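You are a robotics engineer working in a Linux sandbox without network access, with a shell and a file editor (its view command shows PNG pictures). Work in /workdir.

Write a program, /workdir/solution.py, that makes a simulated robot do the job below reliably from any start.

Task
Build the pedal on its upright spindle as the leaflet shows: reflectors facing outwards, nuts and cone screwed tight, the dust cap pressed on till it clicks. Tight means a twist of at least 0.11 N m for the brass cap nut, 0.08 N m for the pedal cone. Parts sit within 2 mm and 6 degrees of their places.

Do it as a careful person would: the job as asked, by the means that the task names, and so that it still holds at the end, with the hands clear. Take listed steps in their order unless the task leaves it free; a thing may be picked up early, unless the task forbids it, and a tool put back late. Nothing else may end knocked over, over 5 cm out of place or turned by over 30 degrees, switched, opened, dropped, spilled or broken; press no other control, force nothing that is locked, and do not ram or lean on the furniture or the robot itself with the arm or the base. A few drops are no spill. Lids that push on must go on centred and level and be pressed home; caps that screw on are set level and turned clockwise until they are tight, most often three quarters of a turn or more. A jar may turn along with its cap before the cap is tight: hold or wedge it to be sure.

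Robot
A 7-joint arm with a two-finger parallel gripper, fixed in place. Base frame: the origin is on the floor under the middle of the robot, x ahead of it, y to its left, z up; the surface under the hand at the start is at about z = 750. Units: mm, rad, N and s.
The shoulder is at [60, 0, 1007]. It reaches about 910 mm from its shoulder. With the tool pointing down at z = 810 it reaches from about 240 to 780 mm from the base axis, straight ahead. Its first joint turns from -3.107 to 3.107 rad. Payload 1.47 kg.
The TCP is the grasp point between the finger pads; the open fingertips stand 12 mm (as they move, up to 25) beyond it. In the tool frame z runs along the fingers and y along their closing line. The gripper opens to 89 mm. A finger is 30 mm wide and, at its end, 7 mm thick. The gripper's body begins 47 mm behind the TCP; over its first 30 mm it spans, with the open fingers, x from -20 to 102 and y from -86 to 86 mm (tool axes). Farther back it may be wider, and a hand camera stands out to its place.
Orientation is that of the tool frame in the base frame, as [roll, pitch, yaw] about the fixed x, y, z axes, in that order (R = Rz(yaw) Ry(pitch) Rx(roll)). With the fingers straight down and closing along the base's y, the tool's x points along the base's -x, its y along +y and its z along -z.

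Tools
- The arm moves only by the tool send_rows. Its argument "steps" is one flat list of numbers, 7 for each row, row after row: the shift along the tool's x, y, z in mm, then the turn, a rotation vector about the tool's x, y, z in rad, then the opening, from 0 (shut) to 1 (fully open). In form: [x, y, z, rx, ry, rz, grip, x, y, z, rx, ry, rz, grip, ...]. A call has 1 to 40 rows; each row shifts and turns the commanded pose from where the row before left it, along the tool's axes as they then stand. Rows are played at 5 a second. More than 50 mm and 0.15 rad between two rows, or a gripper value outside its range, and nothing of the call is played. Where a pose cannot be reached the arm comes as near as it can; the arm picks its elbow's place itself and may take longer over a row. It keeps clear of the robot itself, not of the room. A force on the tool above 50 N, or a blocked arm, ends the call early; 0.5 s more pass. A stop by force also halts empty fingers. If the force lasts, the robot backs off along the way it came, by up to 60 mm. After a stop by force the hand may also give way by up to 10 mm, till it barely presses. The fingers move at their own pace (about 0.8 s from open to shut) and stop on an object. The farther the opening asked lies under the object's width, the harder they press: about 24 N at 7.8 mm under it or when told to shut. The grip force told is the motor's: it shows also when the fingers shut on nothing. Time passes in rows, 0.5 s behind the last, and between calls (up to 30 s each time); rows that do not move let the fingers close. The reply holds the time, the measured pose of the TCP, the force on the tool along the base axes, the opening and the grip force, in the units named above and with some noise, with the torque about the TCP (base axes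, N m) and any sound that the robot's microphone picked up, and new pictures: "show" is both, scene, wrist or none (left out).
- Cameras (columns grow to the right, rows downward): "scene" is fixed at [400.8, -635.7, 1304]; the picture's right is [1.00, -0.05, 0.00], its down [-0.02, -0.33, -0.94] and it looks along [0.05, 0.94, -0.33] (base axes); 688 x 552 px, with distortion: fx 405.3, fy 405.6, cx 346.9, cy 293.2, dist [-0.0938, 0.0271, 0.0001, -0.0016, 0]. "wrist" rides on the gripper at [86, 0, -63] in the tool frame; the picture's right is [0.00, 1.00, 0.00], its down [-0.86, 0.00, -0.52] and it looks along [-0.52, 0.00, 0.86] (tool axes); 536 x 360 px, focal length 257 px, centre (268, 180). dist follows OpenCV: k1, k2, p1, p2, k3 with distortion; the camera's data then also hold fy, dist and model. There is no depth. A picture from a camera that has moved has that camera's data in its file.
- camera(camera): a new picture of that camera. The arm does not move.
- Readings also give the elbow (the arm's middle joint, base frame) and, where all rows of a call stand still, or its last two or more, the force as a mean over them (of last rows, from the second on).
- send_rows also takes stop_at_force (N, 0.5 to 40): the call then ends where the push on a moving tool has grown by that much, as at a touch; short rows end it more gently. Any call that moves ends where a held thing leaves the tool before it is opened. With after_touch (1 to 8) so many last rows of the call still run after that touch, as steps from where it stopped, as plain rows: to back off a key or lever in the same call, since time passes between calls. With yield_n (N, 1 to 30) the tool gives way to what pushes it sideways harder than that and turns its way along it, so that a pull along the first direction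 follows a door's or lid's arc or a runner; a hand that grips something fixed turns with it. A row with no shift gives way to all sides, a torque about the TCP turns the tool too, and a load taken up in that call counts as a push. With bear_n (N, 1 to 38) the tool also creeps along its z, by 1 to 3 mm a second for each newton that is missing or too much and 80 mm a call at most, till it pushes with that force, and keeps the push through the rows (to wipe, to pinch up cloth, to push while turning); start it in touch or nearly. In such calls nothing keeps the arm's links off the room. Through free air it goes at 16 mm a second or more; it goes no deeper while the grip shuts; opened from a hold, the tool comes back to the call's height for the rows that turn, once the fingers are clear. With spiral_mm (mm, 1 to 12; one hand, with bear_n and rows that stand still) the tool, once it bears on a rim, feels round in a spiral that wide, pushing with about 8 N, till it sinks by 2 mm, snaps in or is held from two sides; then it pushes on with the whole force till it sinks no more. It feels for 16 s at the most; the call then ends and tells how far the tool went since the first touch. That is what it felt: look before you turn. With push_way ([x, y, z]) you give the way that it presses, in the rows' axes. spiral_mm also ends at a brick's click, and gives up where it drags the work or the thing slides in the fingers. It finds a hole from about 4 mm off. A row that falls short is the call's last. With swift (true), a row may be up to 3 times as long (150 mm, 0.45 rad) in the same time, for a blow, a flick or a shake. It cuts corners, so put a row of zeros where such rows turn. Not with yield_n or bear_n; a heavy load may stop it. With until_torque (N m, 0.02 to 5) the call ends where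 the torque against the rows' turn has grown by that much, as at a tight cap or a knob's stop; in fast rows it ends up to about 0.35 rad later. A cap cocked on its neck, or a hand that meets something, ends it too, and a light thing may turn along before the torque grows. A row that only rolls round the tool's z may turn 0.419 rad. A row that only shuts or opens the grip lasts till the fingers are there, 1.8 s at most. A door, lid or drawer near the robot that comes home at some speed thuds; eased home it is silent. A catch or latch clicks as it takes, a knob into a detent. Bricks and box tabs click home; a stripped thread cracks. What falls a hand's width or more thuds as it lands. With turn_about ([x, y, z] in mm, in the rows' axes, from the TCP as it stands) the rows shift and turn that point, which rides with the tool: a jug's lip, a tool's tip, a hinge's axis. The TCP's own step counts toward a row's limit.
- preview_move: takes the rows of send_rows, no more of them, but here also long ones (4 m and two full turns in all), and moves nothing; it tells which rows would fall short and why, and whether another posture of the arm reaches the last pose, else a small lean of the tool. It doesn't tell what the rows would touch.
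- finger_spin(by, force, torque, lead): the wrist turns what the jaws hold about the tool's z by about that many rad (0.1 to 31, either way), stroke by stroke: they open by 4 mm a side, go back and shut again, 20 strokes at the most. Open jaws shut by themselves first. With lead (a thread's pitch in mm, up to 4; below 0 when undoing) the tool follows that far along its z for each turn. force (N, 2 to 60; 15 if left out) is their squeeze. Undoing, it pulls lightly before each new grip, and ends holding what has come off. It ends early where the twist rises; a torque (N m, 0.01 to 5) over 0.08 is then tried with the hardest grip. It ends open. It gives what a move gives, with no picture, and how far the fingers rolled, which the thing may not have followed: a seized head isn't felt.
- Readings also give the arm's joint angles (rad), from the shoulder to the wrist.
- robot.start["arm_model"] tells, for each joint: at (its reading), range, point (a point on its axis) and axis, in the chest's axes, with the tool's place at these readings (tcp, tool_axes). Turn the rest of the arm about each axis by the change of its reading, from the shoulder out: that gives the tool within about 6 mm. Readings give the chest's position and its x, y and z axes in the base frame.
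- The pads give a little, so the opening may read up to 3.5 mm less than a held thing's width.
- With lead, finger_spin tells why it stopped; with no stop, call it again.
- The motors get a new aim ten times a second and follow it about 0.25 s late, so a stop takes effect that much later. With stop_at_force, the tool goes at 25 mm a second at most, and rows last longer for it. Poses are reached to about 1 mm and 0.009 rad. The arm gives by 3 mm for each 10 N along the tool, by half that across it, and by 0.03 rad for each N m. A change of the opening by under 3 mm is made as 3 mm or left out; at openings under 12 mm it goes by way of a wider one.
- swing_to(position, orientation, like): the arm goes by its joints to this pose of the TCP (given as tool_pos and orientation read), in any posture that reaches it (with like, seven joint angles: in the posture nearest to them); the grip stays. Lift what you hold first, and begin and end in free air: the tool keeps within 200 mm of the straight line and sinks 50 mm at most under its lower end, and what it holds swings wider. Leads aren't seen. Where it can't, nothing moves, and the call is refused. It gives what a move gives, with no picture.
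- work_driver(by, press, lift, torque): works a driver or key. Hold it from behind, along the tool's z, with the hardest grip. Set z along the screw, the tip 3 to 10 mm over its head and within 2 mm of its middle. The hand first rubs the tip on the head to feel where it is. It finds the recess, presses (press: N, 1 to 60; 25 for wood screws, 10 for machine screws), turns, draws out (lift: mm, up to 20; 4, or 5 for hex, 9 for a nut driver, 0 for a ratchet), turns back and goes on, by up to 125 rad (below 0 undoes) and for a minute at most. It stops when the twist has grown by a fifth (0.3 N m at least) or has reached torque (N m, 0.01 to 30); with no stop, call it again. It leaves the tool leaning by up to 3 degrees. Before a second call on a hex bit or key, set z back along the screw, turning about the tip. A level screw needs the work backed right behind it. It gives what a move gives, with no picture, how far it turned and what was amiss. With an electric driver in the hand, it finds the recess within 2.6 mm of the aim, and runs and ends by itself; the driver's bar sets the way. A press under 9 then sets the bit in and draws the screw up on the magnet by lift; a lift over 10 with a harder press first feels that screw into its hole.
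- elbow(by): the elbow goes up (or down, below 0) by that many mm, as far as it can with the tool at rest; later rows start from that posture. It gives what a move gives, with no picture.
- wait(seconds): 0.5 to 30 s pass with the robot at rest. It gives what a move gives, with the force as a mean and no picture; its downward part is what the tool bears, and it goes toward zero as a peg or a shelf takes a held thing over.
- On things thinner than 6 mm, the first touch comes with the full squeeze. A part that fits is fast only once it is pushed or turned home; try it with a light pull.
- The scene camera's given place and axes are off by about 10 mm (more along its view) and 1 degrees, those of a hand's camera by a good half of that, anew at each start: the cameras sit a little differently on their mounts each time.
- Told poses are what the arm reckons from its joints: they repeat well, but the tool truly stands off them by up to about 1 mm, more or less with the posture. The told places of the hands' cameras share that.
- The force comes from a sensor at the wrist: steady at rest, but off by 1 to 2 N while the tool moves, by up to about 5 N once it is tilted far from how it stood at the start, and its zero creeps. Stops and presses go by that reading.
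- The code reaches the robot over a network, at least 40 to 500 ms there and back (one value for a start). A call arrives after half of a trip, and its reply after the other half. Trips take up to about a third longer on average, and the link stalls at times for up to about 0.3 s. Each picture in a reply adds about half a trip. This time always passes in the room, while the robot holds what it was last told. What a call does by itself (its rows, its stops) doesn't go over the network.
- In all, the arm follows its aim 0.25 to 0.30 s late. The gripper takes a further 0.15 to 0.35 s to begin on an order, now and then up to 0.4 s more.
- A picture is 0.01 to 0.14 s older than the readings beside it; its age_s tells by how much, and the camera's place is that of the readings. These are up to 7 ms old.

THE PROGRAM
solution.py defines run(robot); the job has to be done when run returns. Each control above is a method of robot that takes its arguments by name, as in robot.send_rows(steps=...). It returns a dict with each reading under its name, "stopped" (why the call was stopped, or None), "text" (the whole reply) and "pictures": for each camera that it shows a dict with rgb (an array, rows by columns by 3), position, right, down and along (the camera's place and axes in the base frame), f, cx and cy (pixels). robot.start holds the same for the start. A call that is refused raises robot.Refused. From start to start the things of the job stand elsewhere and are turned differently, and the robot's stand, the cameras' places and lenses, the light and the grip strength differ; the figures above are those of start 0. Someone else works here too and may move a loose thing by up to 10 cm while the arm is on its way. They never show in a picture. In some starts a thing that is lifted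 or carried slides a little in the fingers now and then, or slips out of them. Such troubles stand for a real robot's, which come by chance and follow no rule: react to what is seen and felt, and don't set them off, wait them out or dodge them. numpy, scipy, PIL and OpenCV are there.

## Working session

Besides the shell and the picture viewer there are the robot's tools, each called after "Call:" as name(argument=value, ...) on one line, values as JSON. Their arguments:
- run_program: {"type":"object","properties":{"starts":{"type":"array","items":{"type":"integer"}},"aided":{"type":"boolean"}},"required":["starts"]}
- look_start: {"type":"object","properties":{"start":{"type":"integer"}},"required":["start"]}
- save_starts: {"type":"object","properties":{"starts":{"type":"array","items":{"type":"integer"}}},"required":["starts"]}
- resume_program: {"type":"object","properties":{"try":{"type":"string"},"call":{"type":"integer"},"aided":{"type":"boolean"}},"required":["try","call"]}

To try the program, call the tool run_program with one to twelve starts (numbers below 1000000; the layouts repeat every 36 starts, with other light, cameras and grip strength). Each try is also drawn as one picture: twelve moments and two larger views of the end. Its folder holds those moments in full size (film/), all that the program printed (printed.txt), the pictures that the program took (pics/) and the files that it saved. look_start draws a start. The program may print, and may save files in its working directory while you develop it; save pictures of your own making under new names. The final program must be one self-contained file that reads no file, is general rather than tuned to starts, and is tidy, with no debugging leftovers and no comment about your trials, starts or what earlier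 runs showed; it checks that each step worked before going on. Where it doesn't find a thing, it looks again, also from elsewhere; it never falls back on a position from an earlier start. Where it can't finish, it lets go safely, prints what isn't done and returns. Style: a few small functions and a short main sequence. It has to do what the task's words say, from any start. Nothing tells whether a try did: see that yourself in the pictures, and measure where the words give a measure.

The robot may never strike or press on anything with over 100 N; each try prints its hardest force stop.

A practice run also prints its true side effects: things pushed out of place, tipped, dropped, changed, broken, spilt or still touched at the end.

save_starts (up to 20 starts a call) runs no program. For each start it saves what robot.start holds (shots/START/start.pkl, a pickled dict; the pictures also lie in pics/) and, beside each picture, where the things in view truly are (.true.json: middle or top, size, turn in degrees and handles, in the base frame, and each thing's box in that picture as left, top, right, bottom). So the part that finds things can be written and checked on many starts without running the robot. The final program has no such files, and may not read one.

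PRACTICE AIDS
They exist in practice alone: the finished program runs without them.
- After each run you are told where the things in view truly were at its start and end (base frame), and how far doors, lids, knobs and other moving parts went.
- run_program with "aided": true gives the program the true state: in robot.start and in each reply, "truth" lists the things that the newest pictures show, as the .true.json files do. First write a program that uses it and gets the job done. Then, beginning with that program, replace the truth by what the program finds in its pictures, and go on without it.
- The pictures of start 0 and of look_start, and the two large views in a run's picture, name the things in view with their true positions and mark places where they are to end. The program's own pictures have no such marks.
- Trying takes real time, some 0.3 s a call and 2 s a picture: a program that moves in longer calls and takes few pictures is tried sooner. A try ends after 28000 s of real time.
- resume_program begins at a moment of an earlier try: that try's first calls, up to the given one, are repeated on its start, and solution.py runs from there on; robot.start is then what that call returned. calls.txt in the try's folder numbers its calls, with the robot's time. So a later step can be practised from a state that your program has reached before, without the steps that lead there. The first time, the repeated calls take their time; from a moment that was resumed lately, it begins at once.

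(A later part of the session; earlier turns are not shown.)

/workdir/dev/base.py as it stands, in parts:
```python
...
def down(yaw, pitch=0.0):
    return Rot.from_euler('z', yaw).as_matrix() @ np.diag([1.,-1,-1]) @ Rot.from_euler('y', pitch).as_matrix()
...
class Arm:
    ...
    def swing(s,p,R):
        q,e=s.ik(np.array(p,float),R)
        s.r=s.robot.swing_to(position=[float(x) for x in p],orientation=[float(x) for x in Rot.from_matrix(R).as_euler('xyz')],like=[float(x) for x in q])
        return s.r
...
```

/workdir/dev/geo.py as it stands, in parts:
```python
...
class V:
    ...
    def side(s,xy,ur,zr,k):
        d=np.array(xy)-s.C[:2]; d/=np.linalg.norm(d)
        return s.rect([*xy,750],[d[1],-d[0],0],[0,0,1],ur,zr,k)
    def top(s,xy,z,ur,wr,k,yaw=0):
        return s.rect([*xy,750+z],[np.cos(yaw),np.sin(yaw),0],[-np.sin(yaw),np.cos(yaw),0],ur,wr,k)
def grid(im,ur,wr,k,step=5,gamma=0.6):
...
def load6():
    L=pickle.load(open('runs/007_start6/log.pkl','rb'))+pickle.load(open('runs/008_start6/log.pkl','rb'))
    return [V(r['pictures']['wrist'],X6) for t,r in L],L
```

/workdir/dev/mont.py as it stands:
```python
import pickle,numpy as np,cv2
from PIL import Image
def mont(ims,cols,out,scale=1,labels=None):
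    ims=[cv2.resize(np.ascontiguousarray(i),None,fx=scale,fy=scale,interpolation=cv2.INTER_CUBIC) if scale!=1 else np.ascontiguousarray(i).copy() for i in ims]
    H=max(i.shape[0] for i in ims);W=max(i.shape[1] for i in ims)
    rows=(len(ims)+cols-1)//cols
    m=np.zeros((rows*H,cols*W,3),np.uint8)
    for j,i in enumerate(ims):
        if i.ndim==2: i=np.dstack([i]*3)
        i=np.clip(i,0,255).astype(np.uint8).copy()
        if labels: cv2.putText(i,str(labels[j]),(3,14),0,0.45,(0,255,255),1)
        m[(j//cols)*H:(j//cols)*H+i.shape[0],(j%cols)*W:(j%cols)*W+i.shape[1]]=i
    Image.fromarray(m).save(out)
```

View /workdir/pics/a.png

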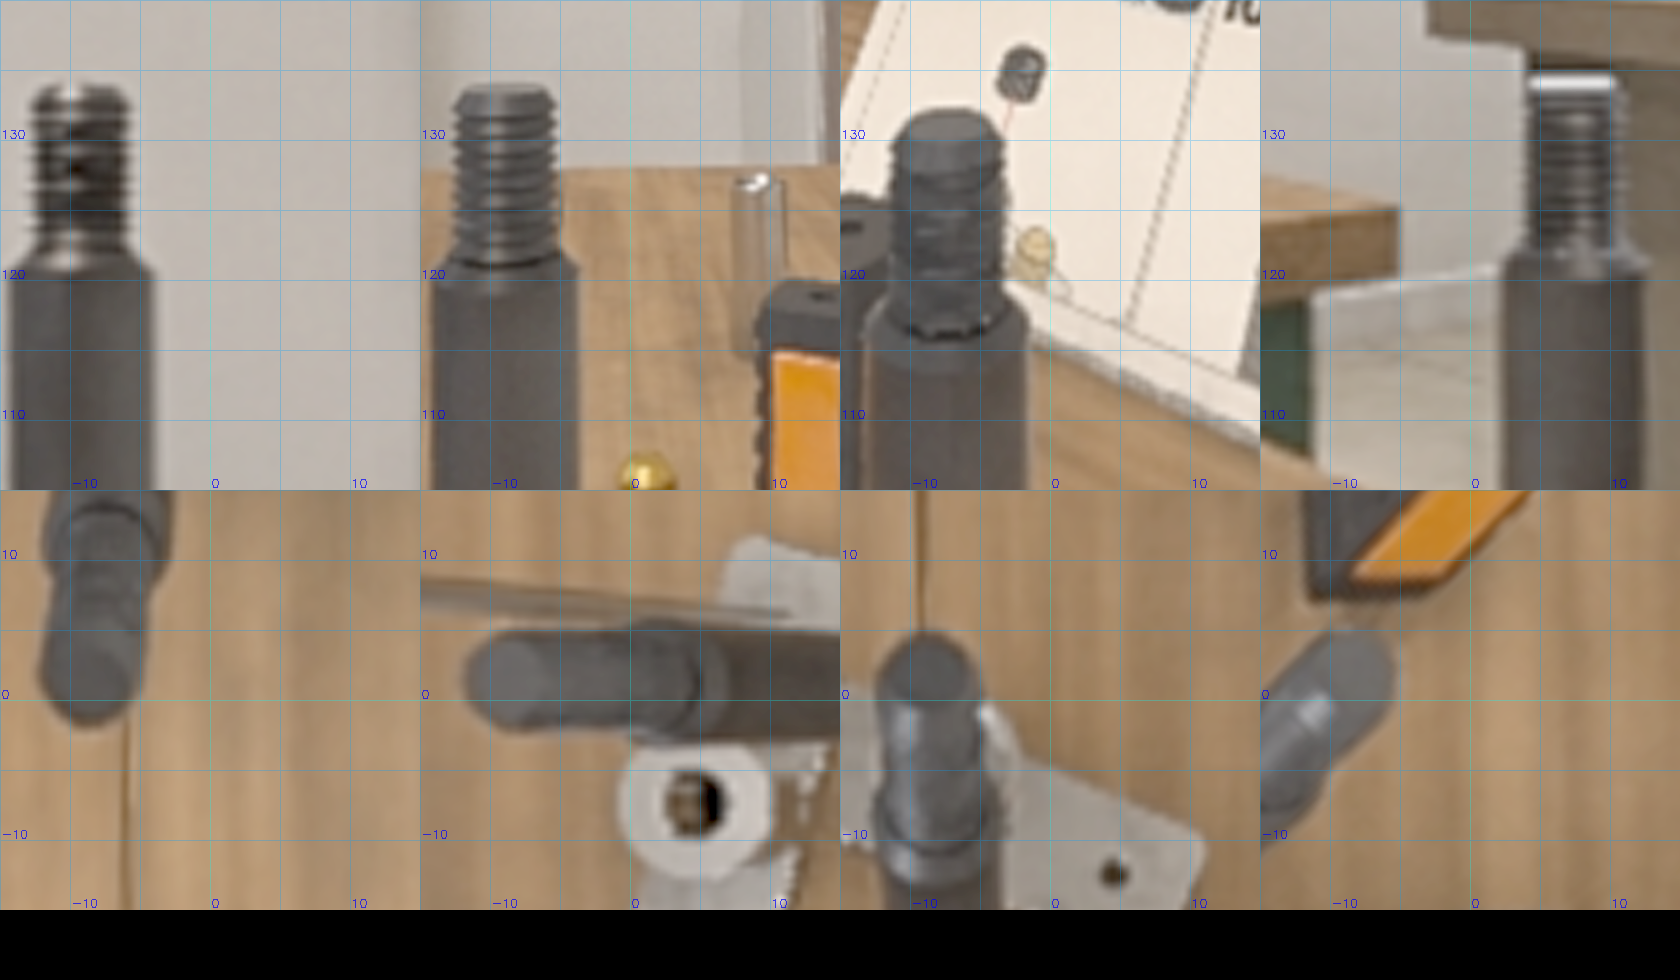

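```bash
cd /workdir; python3 -c "
import sys; sys.path.insert(0,'dev')
from geo import *
Vs,L=load6()
S=(440.1,-79.5)
def T(i,z,ur=(-40,170),wr=(-65,65),k=4.2): return grid(Vs[i].top(S,z,ur,wr,k),ur,wr,k,10)
mont([T(3,5),T(11,5),T(7,5),T(2,27),T(3,27),T(11,27)],2,'pics/a.png',labels=['3 z5','11 z5','7 z5','2 z27','3 z27','11 z27'])
"
```

```text
(no output)
```

View /workdir/pics/a.png

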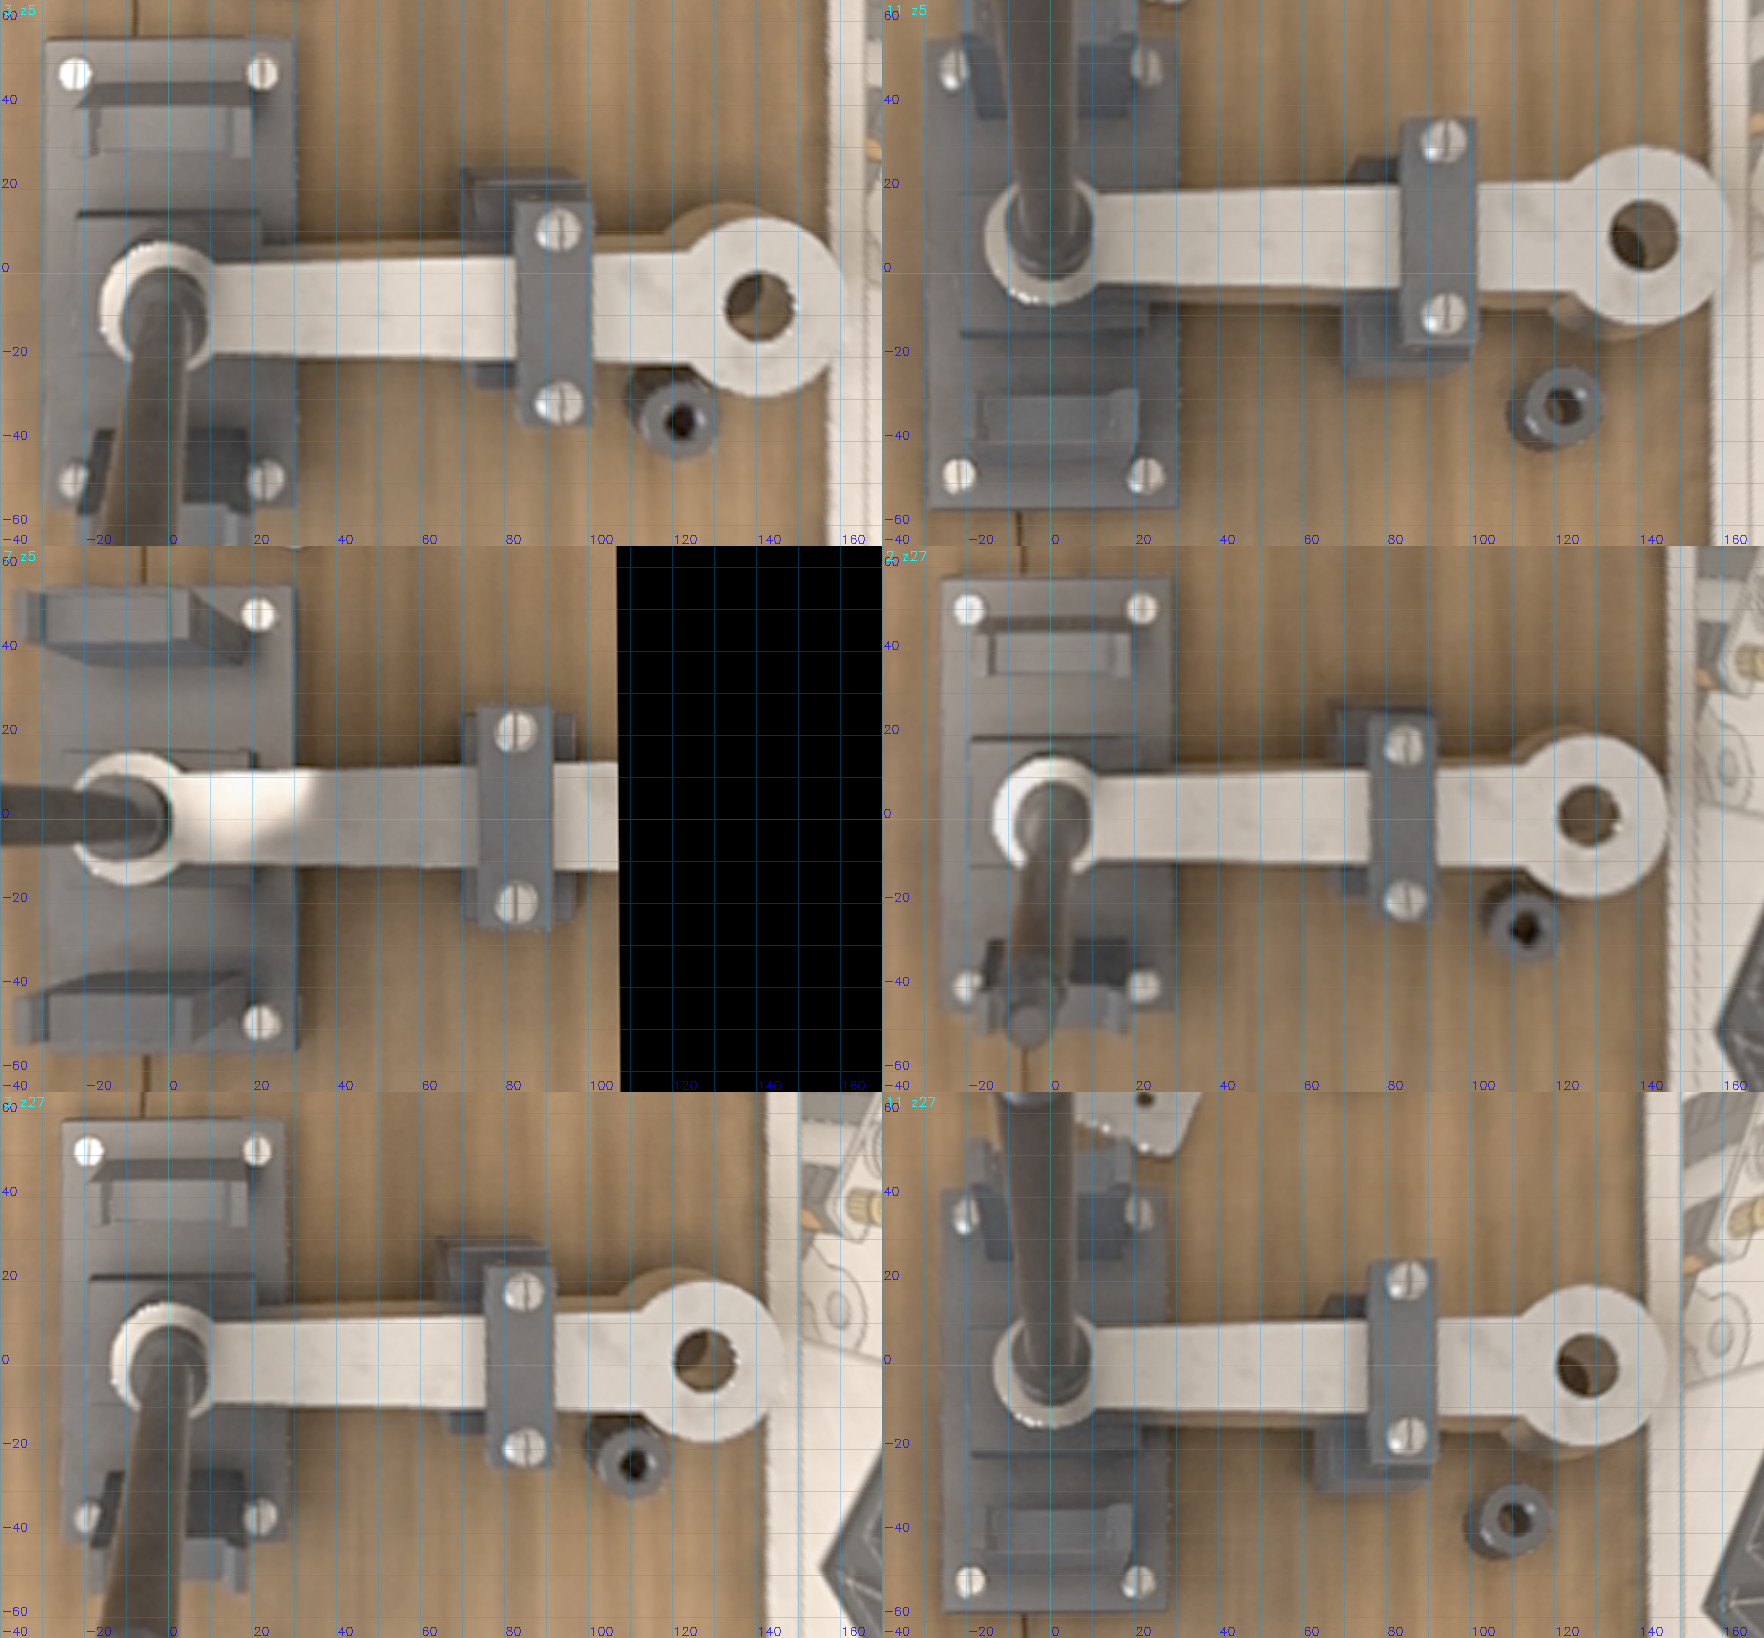

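```bash
cd /workdir; python3 -c "
import sys; sys.path.insert(0,'dev')
from geo import *
Vs,L=load6()
k=11;ur=(-20,20)
def T(i,xy,z,yaw=0): return grid(Vs[i].top(xy,z,ur,ur,k,np.radians(yaw)),ur,ur,k,5,0.7)
def Sd(i,xy,z0=-10): return grid(Vs[i].side(xy,ur,(z0,z0+40),k),ur,(z0,z0+40),k,5,0.7)
ims=[T(24,(370,-293),7),T(25,(370,-293),7),Sd(34,(370,-293)),Sd(35,(462,-424)),
T(26,(462,-424),13),T(27,(462,-424),13),Sd(36,(337,-416),-5),T(28,(337,-416),29),
T(18,(502,226),57),T(19,(502,226),57),T(14,(494,81),66,-115),T(15,(494,81),66,-115)]
mont(ims,4,'pics/a.png')
k=8.5;ur=(-50,50);wr=(-20,20)
def T(i,xy,z,yaw=0): return grid(Vs[i].top(xy,z,ur,wr,k,np.radians(yaw)),ur,wr,k,5,0.9)
mont([T(20,(436,13),3,156),T(21,(436,13),3,156),T(20,(436,13),12,156),T(21,(436,13),12,156),T(22,(353,-97),3,-105),T(23,(353,-97),3,-105)],2,'pics/b.png')
"
```

```text
(no output)
```

View /workdir/pics/a.png

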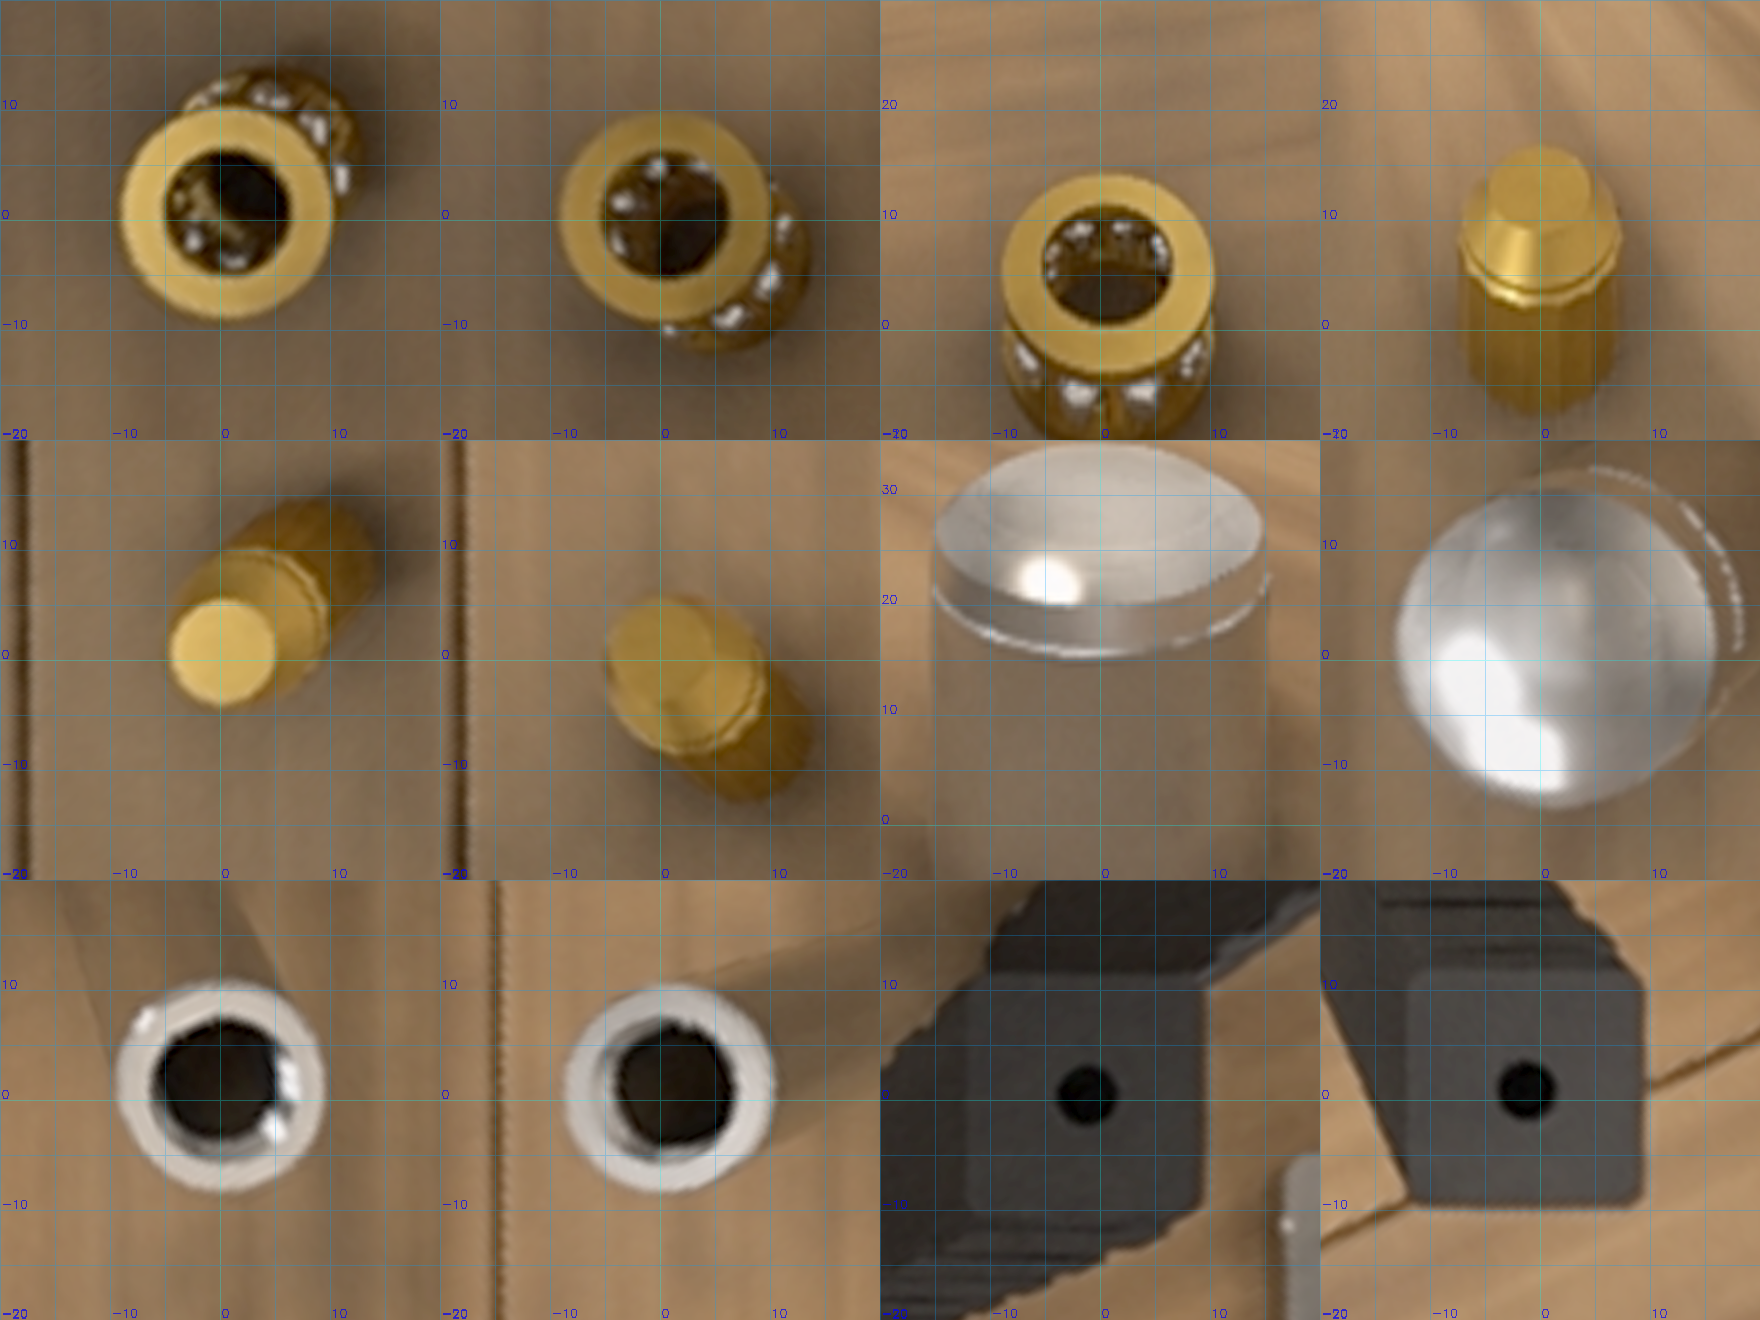

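View /workdir/pics/b.png

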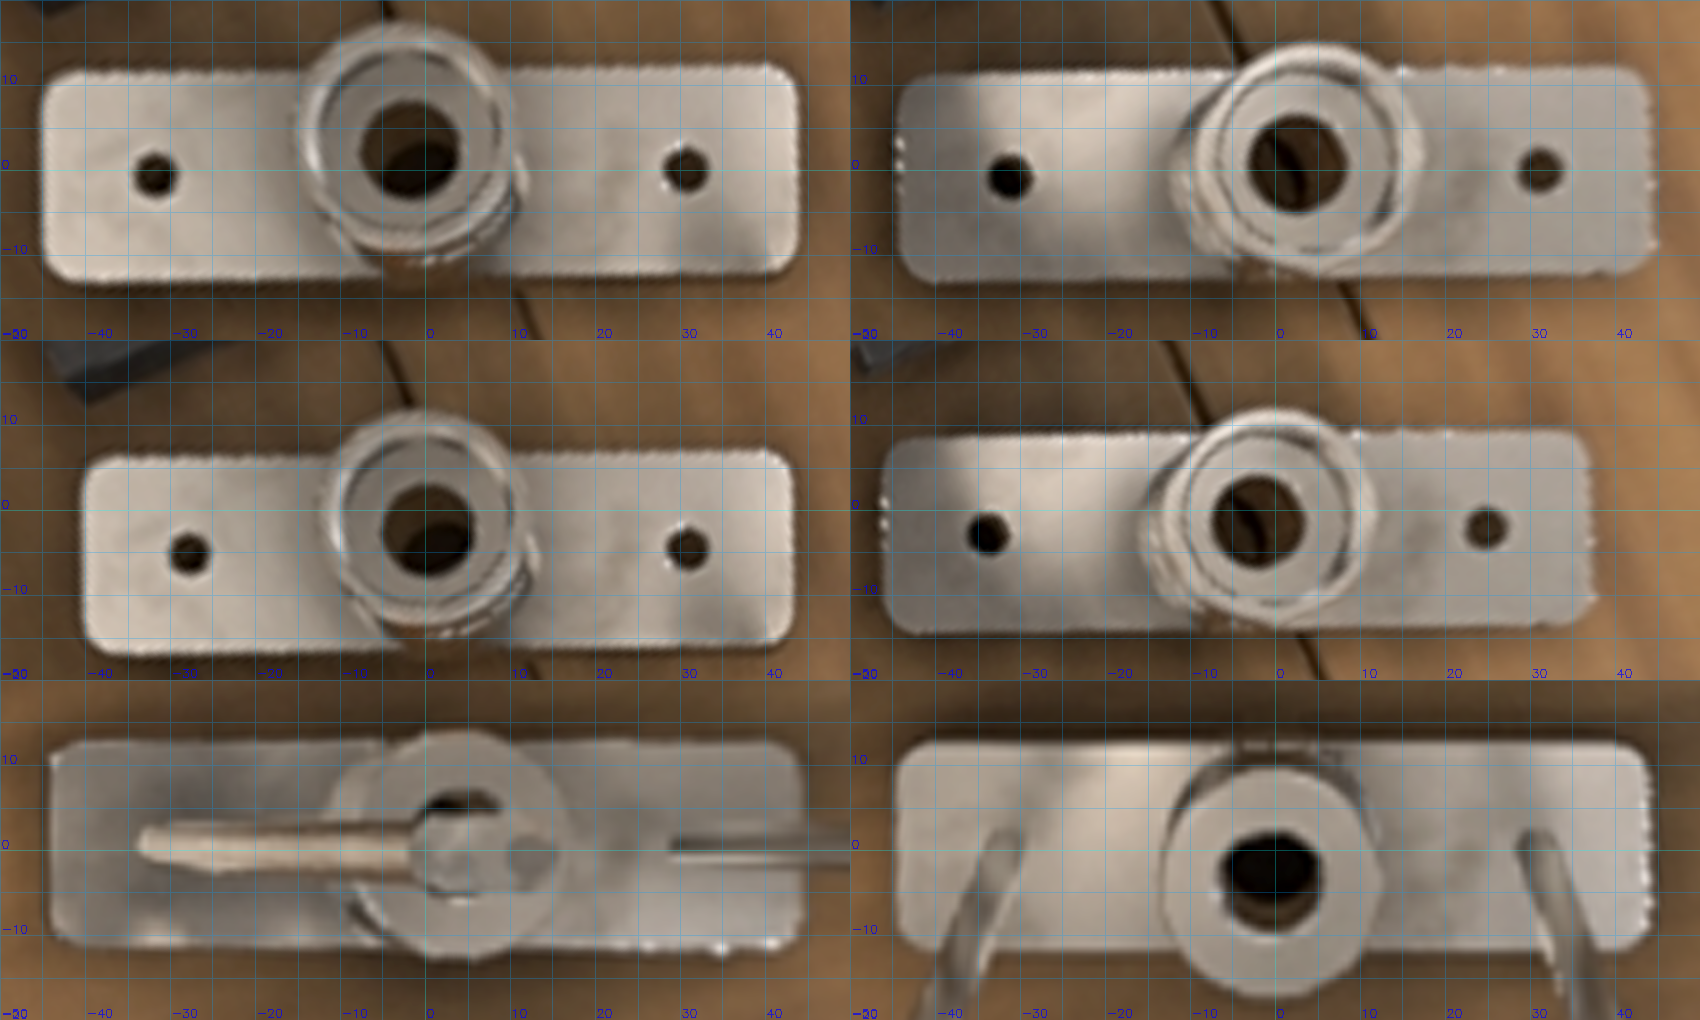

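```bash
cd /workdir; cat dev/base.py > solution.py; cat >> solution.py <<'E'
def run(robot):
    np.set_printoptions(precision=2,suppress=True,linewidth=150)
    a=Arm(robot)
    R=down(0.0); T=np.array([440,-80,960.])
    a.swing(T,R); print('swing',a.p-T)
    cmd=T.copy()
    def rows(ds,tag,**k):
        nonlocal cmd
        st=[]
        for d in ds: st+=list(R.T@np.array(d,float))+[0,0,0,1.]; cmd=cmd+d
        a.r=robot.send_rows(steps=[float(x) for x in st],**k)
        print(tag,a.p-cmd,1000*Rot.from_matrix(a.R@R.T).as_rotvec(),a.r['joint angles'][2])
    for L in (1.2,1.5,2,2.4,3,5,10,20):
        rows([[0,0,L]],f'up{L}'); rows([[0,0,-L]],f'dn{L}')
    for L in (1.2,2.4,5,10):
        rows([[L,0,0]],f'x{L}'); rows([[-L,0,0]],f'-x{L}')
        rows([[0,L,0]],f'y{L}'); rows([[0,-L,0]],f'-y{L}')
    for k in range(8):
        rows([[0.15,0.15,2.5],[0,0,-2.5]],'hop')
    for k in range(10):
        rows([[0,0,-1.1]],'creep')
    for k in range(5):
        rows([[0,0,-.5]]*5,'creep5')
    rows([[0,0,0]]*3,'still')
E
```

```text
(no output)
```

Call:
run_program(starts=[6])

```text
start 6: the program ran to its end; ended at 76 s after 57 calls; force stops 0; side effects: none; picture: runs/009_start6/film.png
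truly, at the start (base frame, mm): pedal ball cage middle [359.0, -194.0, 753.0], turned 31.0 degrees; pedal frame middle [353.0, -97.0, 791.0], turned -105.0 degrees; pedal barrel middle [502.0, 226.0, 778.0], turned 173.0 degrees; rubber pedal block middle [494.0, 81.0, 783.0], turned -115.0 degrees; rubber pedal block middle [519.0, 20.0, 783.0], turned -88.0 degrees; pedal end plate middle [436.0, 13.0, 756.0], turned 156.0 degrees; pedal ball cage middle [370.0, -293.0, 753.0], turned 7.0 degrees; brass cap nut middle [462.0, -424.0, 756.0], turned -76.0 degrees; brass cap nut middle [460.0, 124.0, 756.0], turned 80.0 degrees; pedal cone middle [559.0, -113.0, 755.0], turned -148.0 degrees; pedal dust cap middle [337.0, -416.0, 766.0], turned -27.0 degrees; pedal leaflet middle [694.0, -80.0, 883.0], turned -90.0 degrees
truly, at the end (base frame, mm): pedal ball cage middle [359.0, -194.0, 753.0], turned 31.0 degrees; pedal frame middle [353.0, -97.0, 791.0], turned -105.0 degrees; rubber pedal block middle [494.0, 81.0, 783.0], turned -115.0 degrees; rubber pedal block middle [519.0, 20.0, 783.0], turned -88.0 degrees; pedal end plate middle [436.0, 13.0, 756.0], turned 156.0 degrees; pedal ball cage middle [370.0, -293.0, 753.0], turned 7.0 degrees; brass cap nut middle [462.0, -424.0, 756.0], turned -76.0 degrees; brass cap nut middle [460.0, 124.0, 756.0], turned 80.0 degrees; pedal cone middle [559.0, -113.0, 755.0], turned -148.0 degrees; pedal dust cap middle [337.0, -416.0, 766.0], turned -27.0 degrees; pedal leaflet middle [694.0, -80.0, 883.0], turned -90.0 degrees
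-0.3  0. ] [ 0.59 -3.    0.  ] -0.012
up2.4 [ 0.  -0.1 -0.3] [ 0.59 -5.    0.  ] -0.012
dn2.4 [ 0.2 -0.1 -0.2] [ 0.59 -3.    0.  ] -0.012
up3 [-0.1 -0.1  0.4] [ 0.59 -5.    0.  ] -0.012
dn3 [ 0.1 -0.1 -0.1] [ 0.59 -3.    0.  ] -0.012
up5 [-0.1 -0.1 -0.2] [ 0.59 -3.    0.  ] -0.012
dn5 [ 0.1 -0.1 -0.5] [ 0.59 -3.    0.  ] -0.012
up10 [-0.4 -0.2 -0.5] [ 0.59 -5.    0.  ] -0.012
dn10 [ 0.3 -0.4 -0.1] [ 0.59 -3.    0.  ] -0.014
up20 [-0.4  0.   0.4] [ 0.59 -5.    0.  ] -0.014
dn20 [ 0.1 -0.3  0.1] [ 0.59 -3.    0.  ] -0.014
x1.2 [0.4 0.2 0.2] [ 0.59 -3.    0.  ] -0.014
-x1.2 [ 0.  -0.5  0.3] [ 0.59 -3.   -2.  ] -0.014
y1.2 [-0.3  0.2  0.1] [ 0.59 -3.    0.  ] -0.012
-y1.2 [ 0.1 -0.8  0.3] [ 0.59 -3.   -2.  ] -0.016
x2.4 [ 0.2 -0.4  0.2] [ 0.59 -3.    0.  ] -0.014
-x2.4 [ 0.  -0.3  0.3] [ 0.59 -5.    0.  ] -0.016
y2.4 [ 0.2 -0.4  0.5] [ 0.59 -3.    0.  ] -0.01
-y2.4 [ 0.  -0.3  0.2] [ 0.59 -3.   -2.  ] -0.016
x5 [ 0.  -0.1 -0.1] [ 0.59 -3.    0.  ] -0.014
-x5 [ 0.3 -0.1  0.1] [ 0.59 -5.   -2.  ] -0.014
y5 [-0.2  0.8  0.1] [ 0.59 -3.    0.  ] -0.007
-y5 [-0.2 -0.2  0. ] [ 0.59 -3.   -2.  ] -0.016
x10 [0.2 0.7 0.3] [ 0.59 -3.    0.  ] -0.012
-x10 [ 0.  -0.3  0.3] [ 0.59 -5.   -2.  ] -0.016
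y10 [-0.3 -0.3  0. ] [ 0.59 -3.    0.  ] -0.002
-y10 [-0.6 -0.2  0.1] [ 0.59 -5.   -2.  ] -0.017
hop [-0.75 -0.05  0.  ] [ 0.59 -3.    0.  ] -0.017
hop [ 0.  -0.8  0.2] [ 0.59 -3.    0.  ] -0.017
hop [ 0.05 -0.25  0.3 ] [ 0.59 -3.    0.  ] -0.016
hop [-0.2 -0.4  0.3] [ 0.59 -3.    0.  ] -0.016
hop [-0.45 -0.55  0.2 ] [ 0.59 -3.    0.  ] -0.016
hop [-0.9 -0.7  0.3] [ 0.59 -3.    0.  ] -0.017
hop [-0.25  0.15  0.3 ] [ 0.59 -3.    0.  ] -0.016
hop [-0.5 -0.1  0.2] [ 0.59 -3.    0.  ] -0.016
creep [-0.6 -0.2  0.1] [ 0.59 -3.    0.  ] -0.016
creep [-0.6 -0.1  0.2] [ 0.59 -3.    0.  ] -0.016
creep [-0.6 -0.1  0.3] [ 0.59 -3.    0.  ] -0.016
creep [-0.7 -0.2  0.4] [ 0.59 -3.    0.  ] -0.016
creep [-0.6 -0.  -0.2] [ 0.59 -3.    0.  ] -0.016
creep [-0.5 -0.3 -0.2] [ 0.59 -3.    0.  ] -0.016
creep [-0.6 -0.4 -0.2] [ 0.59 -3.    0.  ] -0.016
creep [-0.6 -0.  -0.2] [ 0.59 -3.    0.  ] -0.016
creep [-0.8 -0.3 -0.2] [ 0.59 -3.    0.  ] -0.016
creep [-0.7 -0.1  0.1] [ 0.59 -3.    0.  ] -0.016
creep5 [-0.7 -0.2  0.6] [ 0.59 -3.    0.  ] -0.016
creep5 [-0.9 -0.3 -0.4] [ 0.59 -3.    0.  ] -0.016
creep5 [-1.  -0.1  0.3] [ 0.59 -3.    0.  ] -0.017
creep5 [-0.7 -0.4 -0.1] [ 0.59 -3.    0.  ] -0.017
creep5 [-0.7 -0.5  0.6] [ 0.59 -3.    0.  ] -0.017
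still [-0.6 -0.3  0. ] [ 0.59 -3.    0.  ] -0.017
```

```bash
cd /workdir; cat $(ls -d runs/* | tail -1)/printed.txt | head -24
```

```text
swing [ 0.1 -0.2  0.2]
up1.2 [0.2 0.  0.1] [ 0.59 -5.    0.  ] -0.012
dn1.2 [ 0.3 -0.1  0. ] [ 0.59 -3.    0.  ] -0.012
up1.5 [0.2 0.  0. ] [ 0.59 -5.    0.  ] -0.012
dn1.5 [ 0.1 -0.2  0.2] [ 0.59 -3.    0.  ] -0.012
up2 [ 0.1 -0.1  0.4] [ 0.59 -5.    0.  ] -0.012
dn2 [ 0.1 -0.3  0. ] [ 0.59 -3.    0.  ] -0.012
up2.4 [ 0.  -0.1 -0.3] [ 0.59 -5.    0.  ] -0.012
dn2.4 [ 0.2 -0.1 -0.2] [ 0.59 -3.    0.  ] -0.012
up3 [-0.1 -0.1  0.4] [ 0.59 -5.    0.  ] -0.012
dn3 [ 0.1 -0.1 -0.1] [ 0.59 -3.    0.  ] -0.012
up5 [-0.1 -0.1 -0.2] [ 0.59 -3.    0.  ] -0.012
dn5 [ 0.1 -0.1 -0.5] [ 0.59 -3.    0.  ] -0.012
up10 [-0.4 -0.2 -0.5] [ 0.59 -5.    0.  ] -0.012
dn10 [ 0.3 -0.4 -0.1] [ 0.59 -3.    0.  ] -0.014
up20 [-0.4  0.   0.4] [ 0.59 -5.    0.  ] -0.014
dn20 [ 0.1 -0.3  0.1] [ 0.59 -3.    0.  ] -0.014
x1.2 [0.4 0.2 0.2] [ 0.59 -3.    0.  ] -0.014
-x1.2 [ 0.  -0.5  0.3] [ 0.59 -3.   -2.  ] -0.014
y1.2 [-0.3  0.2  0.1] [ 0.59 -3.    0.  ] -0.012
-y1.2 [ 0.1 -0.8  0.3] [ 0.59 -3.   -2.  ] -0.016
x2.4 [ 0.2 -0.4  0.2] [ 0.59 -3.    0.  ] -0.014
-x2.4 [ 0.  -0.3  0.3] [ 0.59 -5.    0.  ] -0.016
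y2.4 [ 0.2 -0.4  0.5] [ 0.59 -3.    0.  ] -0.01
```

```bash
cd /workdir; cat > dev/chroma.py <<'E'
import sys; sys.path.insert(0,'dev')
from geo import *
ims=[]
for i in (0,1,6,8,13,22):
    rgb=pickle.load(open(f'shots/{i}/start.pkl','rb'))['pictures']['wrist']['rgb']
    l=np.log(cv2.GaussianBlur(rgb.astype(np.float32),(0,0),0.6)+6)
    a=l[...,0]-l[...,1]; b=l[...,1]-l[...,2]; L=l[...,1]
    w=(a+b>0.55)&(a>0.15)&(L>3.8)
    a0,b0,L0=[np.median(x[w]) for x in (a,b,L)]
    print(i,a0,b0,L0,[np.percentile(x[w],[1,10,90,99]).round(2) for x in (a-a0,b-b0,L-L0)])
    ims+=[rgb,np.clip(128+(a-a0)*300,0,255),np.clip(128+(b-b0)*220,0,255)]
mont([x[:300] for x in ims[:12]],3,'pics/a.png',1.15)
E
python3 dev/chroma.py
```

```text
0 0.30122304 0.38536644 4.6668534 [array([-0.04, -0.02,  0.02,  0.05]), array([-0.07, -0.03,  0.03,  0.14]), array([-0.5 , -0.18,  0.15,  0.23])]
1 0.320683 0.36781263 4.5547485 [array([-0.03, -0.01,  0.01,  0.03]), array([-0.07, -0.03,  0.02,  0.04]), array([-0.39, -0.14,  0.16,  0.24])]
6 0.3015113 0.39940786 4.7842317 [array([-0.04, -0.02,  0.02,  0.04]), array([-0.07, -0.03,  0.03,  0.1 ]), array([-0.39, -0.14,  0.13,  0.21])]
8 0.25962758 0.3721745 4.679964 [array([-0.03, -0.02,  0.02,  0.04]), array([-0.05, -0.03,  0.03,  0.08]), array([-0.43, -0.16,  0.13,  0.21])]
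13 0.28580165 0.4008572 4.6564627 [array([-0.04, -0.02,  0.02,  0.05]), array([-0.08, -0.04,  0.04,  0.13]), array([-0.53, -0.18,  0.15,  0.23])]
22 0.23447657 0.3366971 4.807423 [array([-0.03, -0.02,  0.02,  0.06]), array([-0.03, -0.02,  0.02,  0.15]), array([-0.48, -0.15,  0.13,  0.19])]
```

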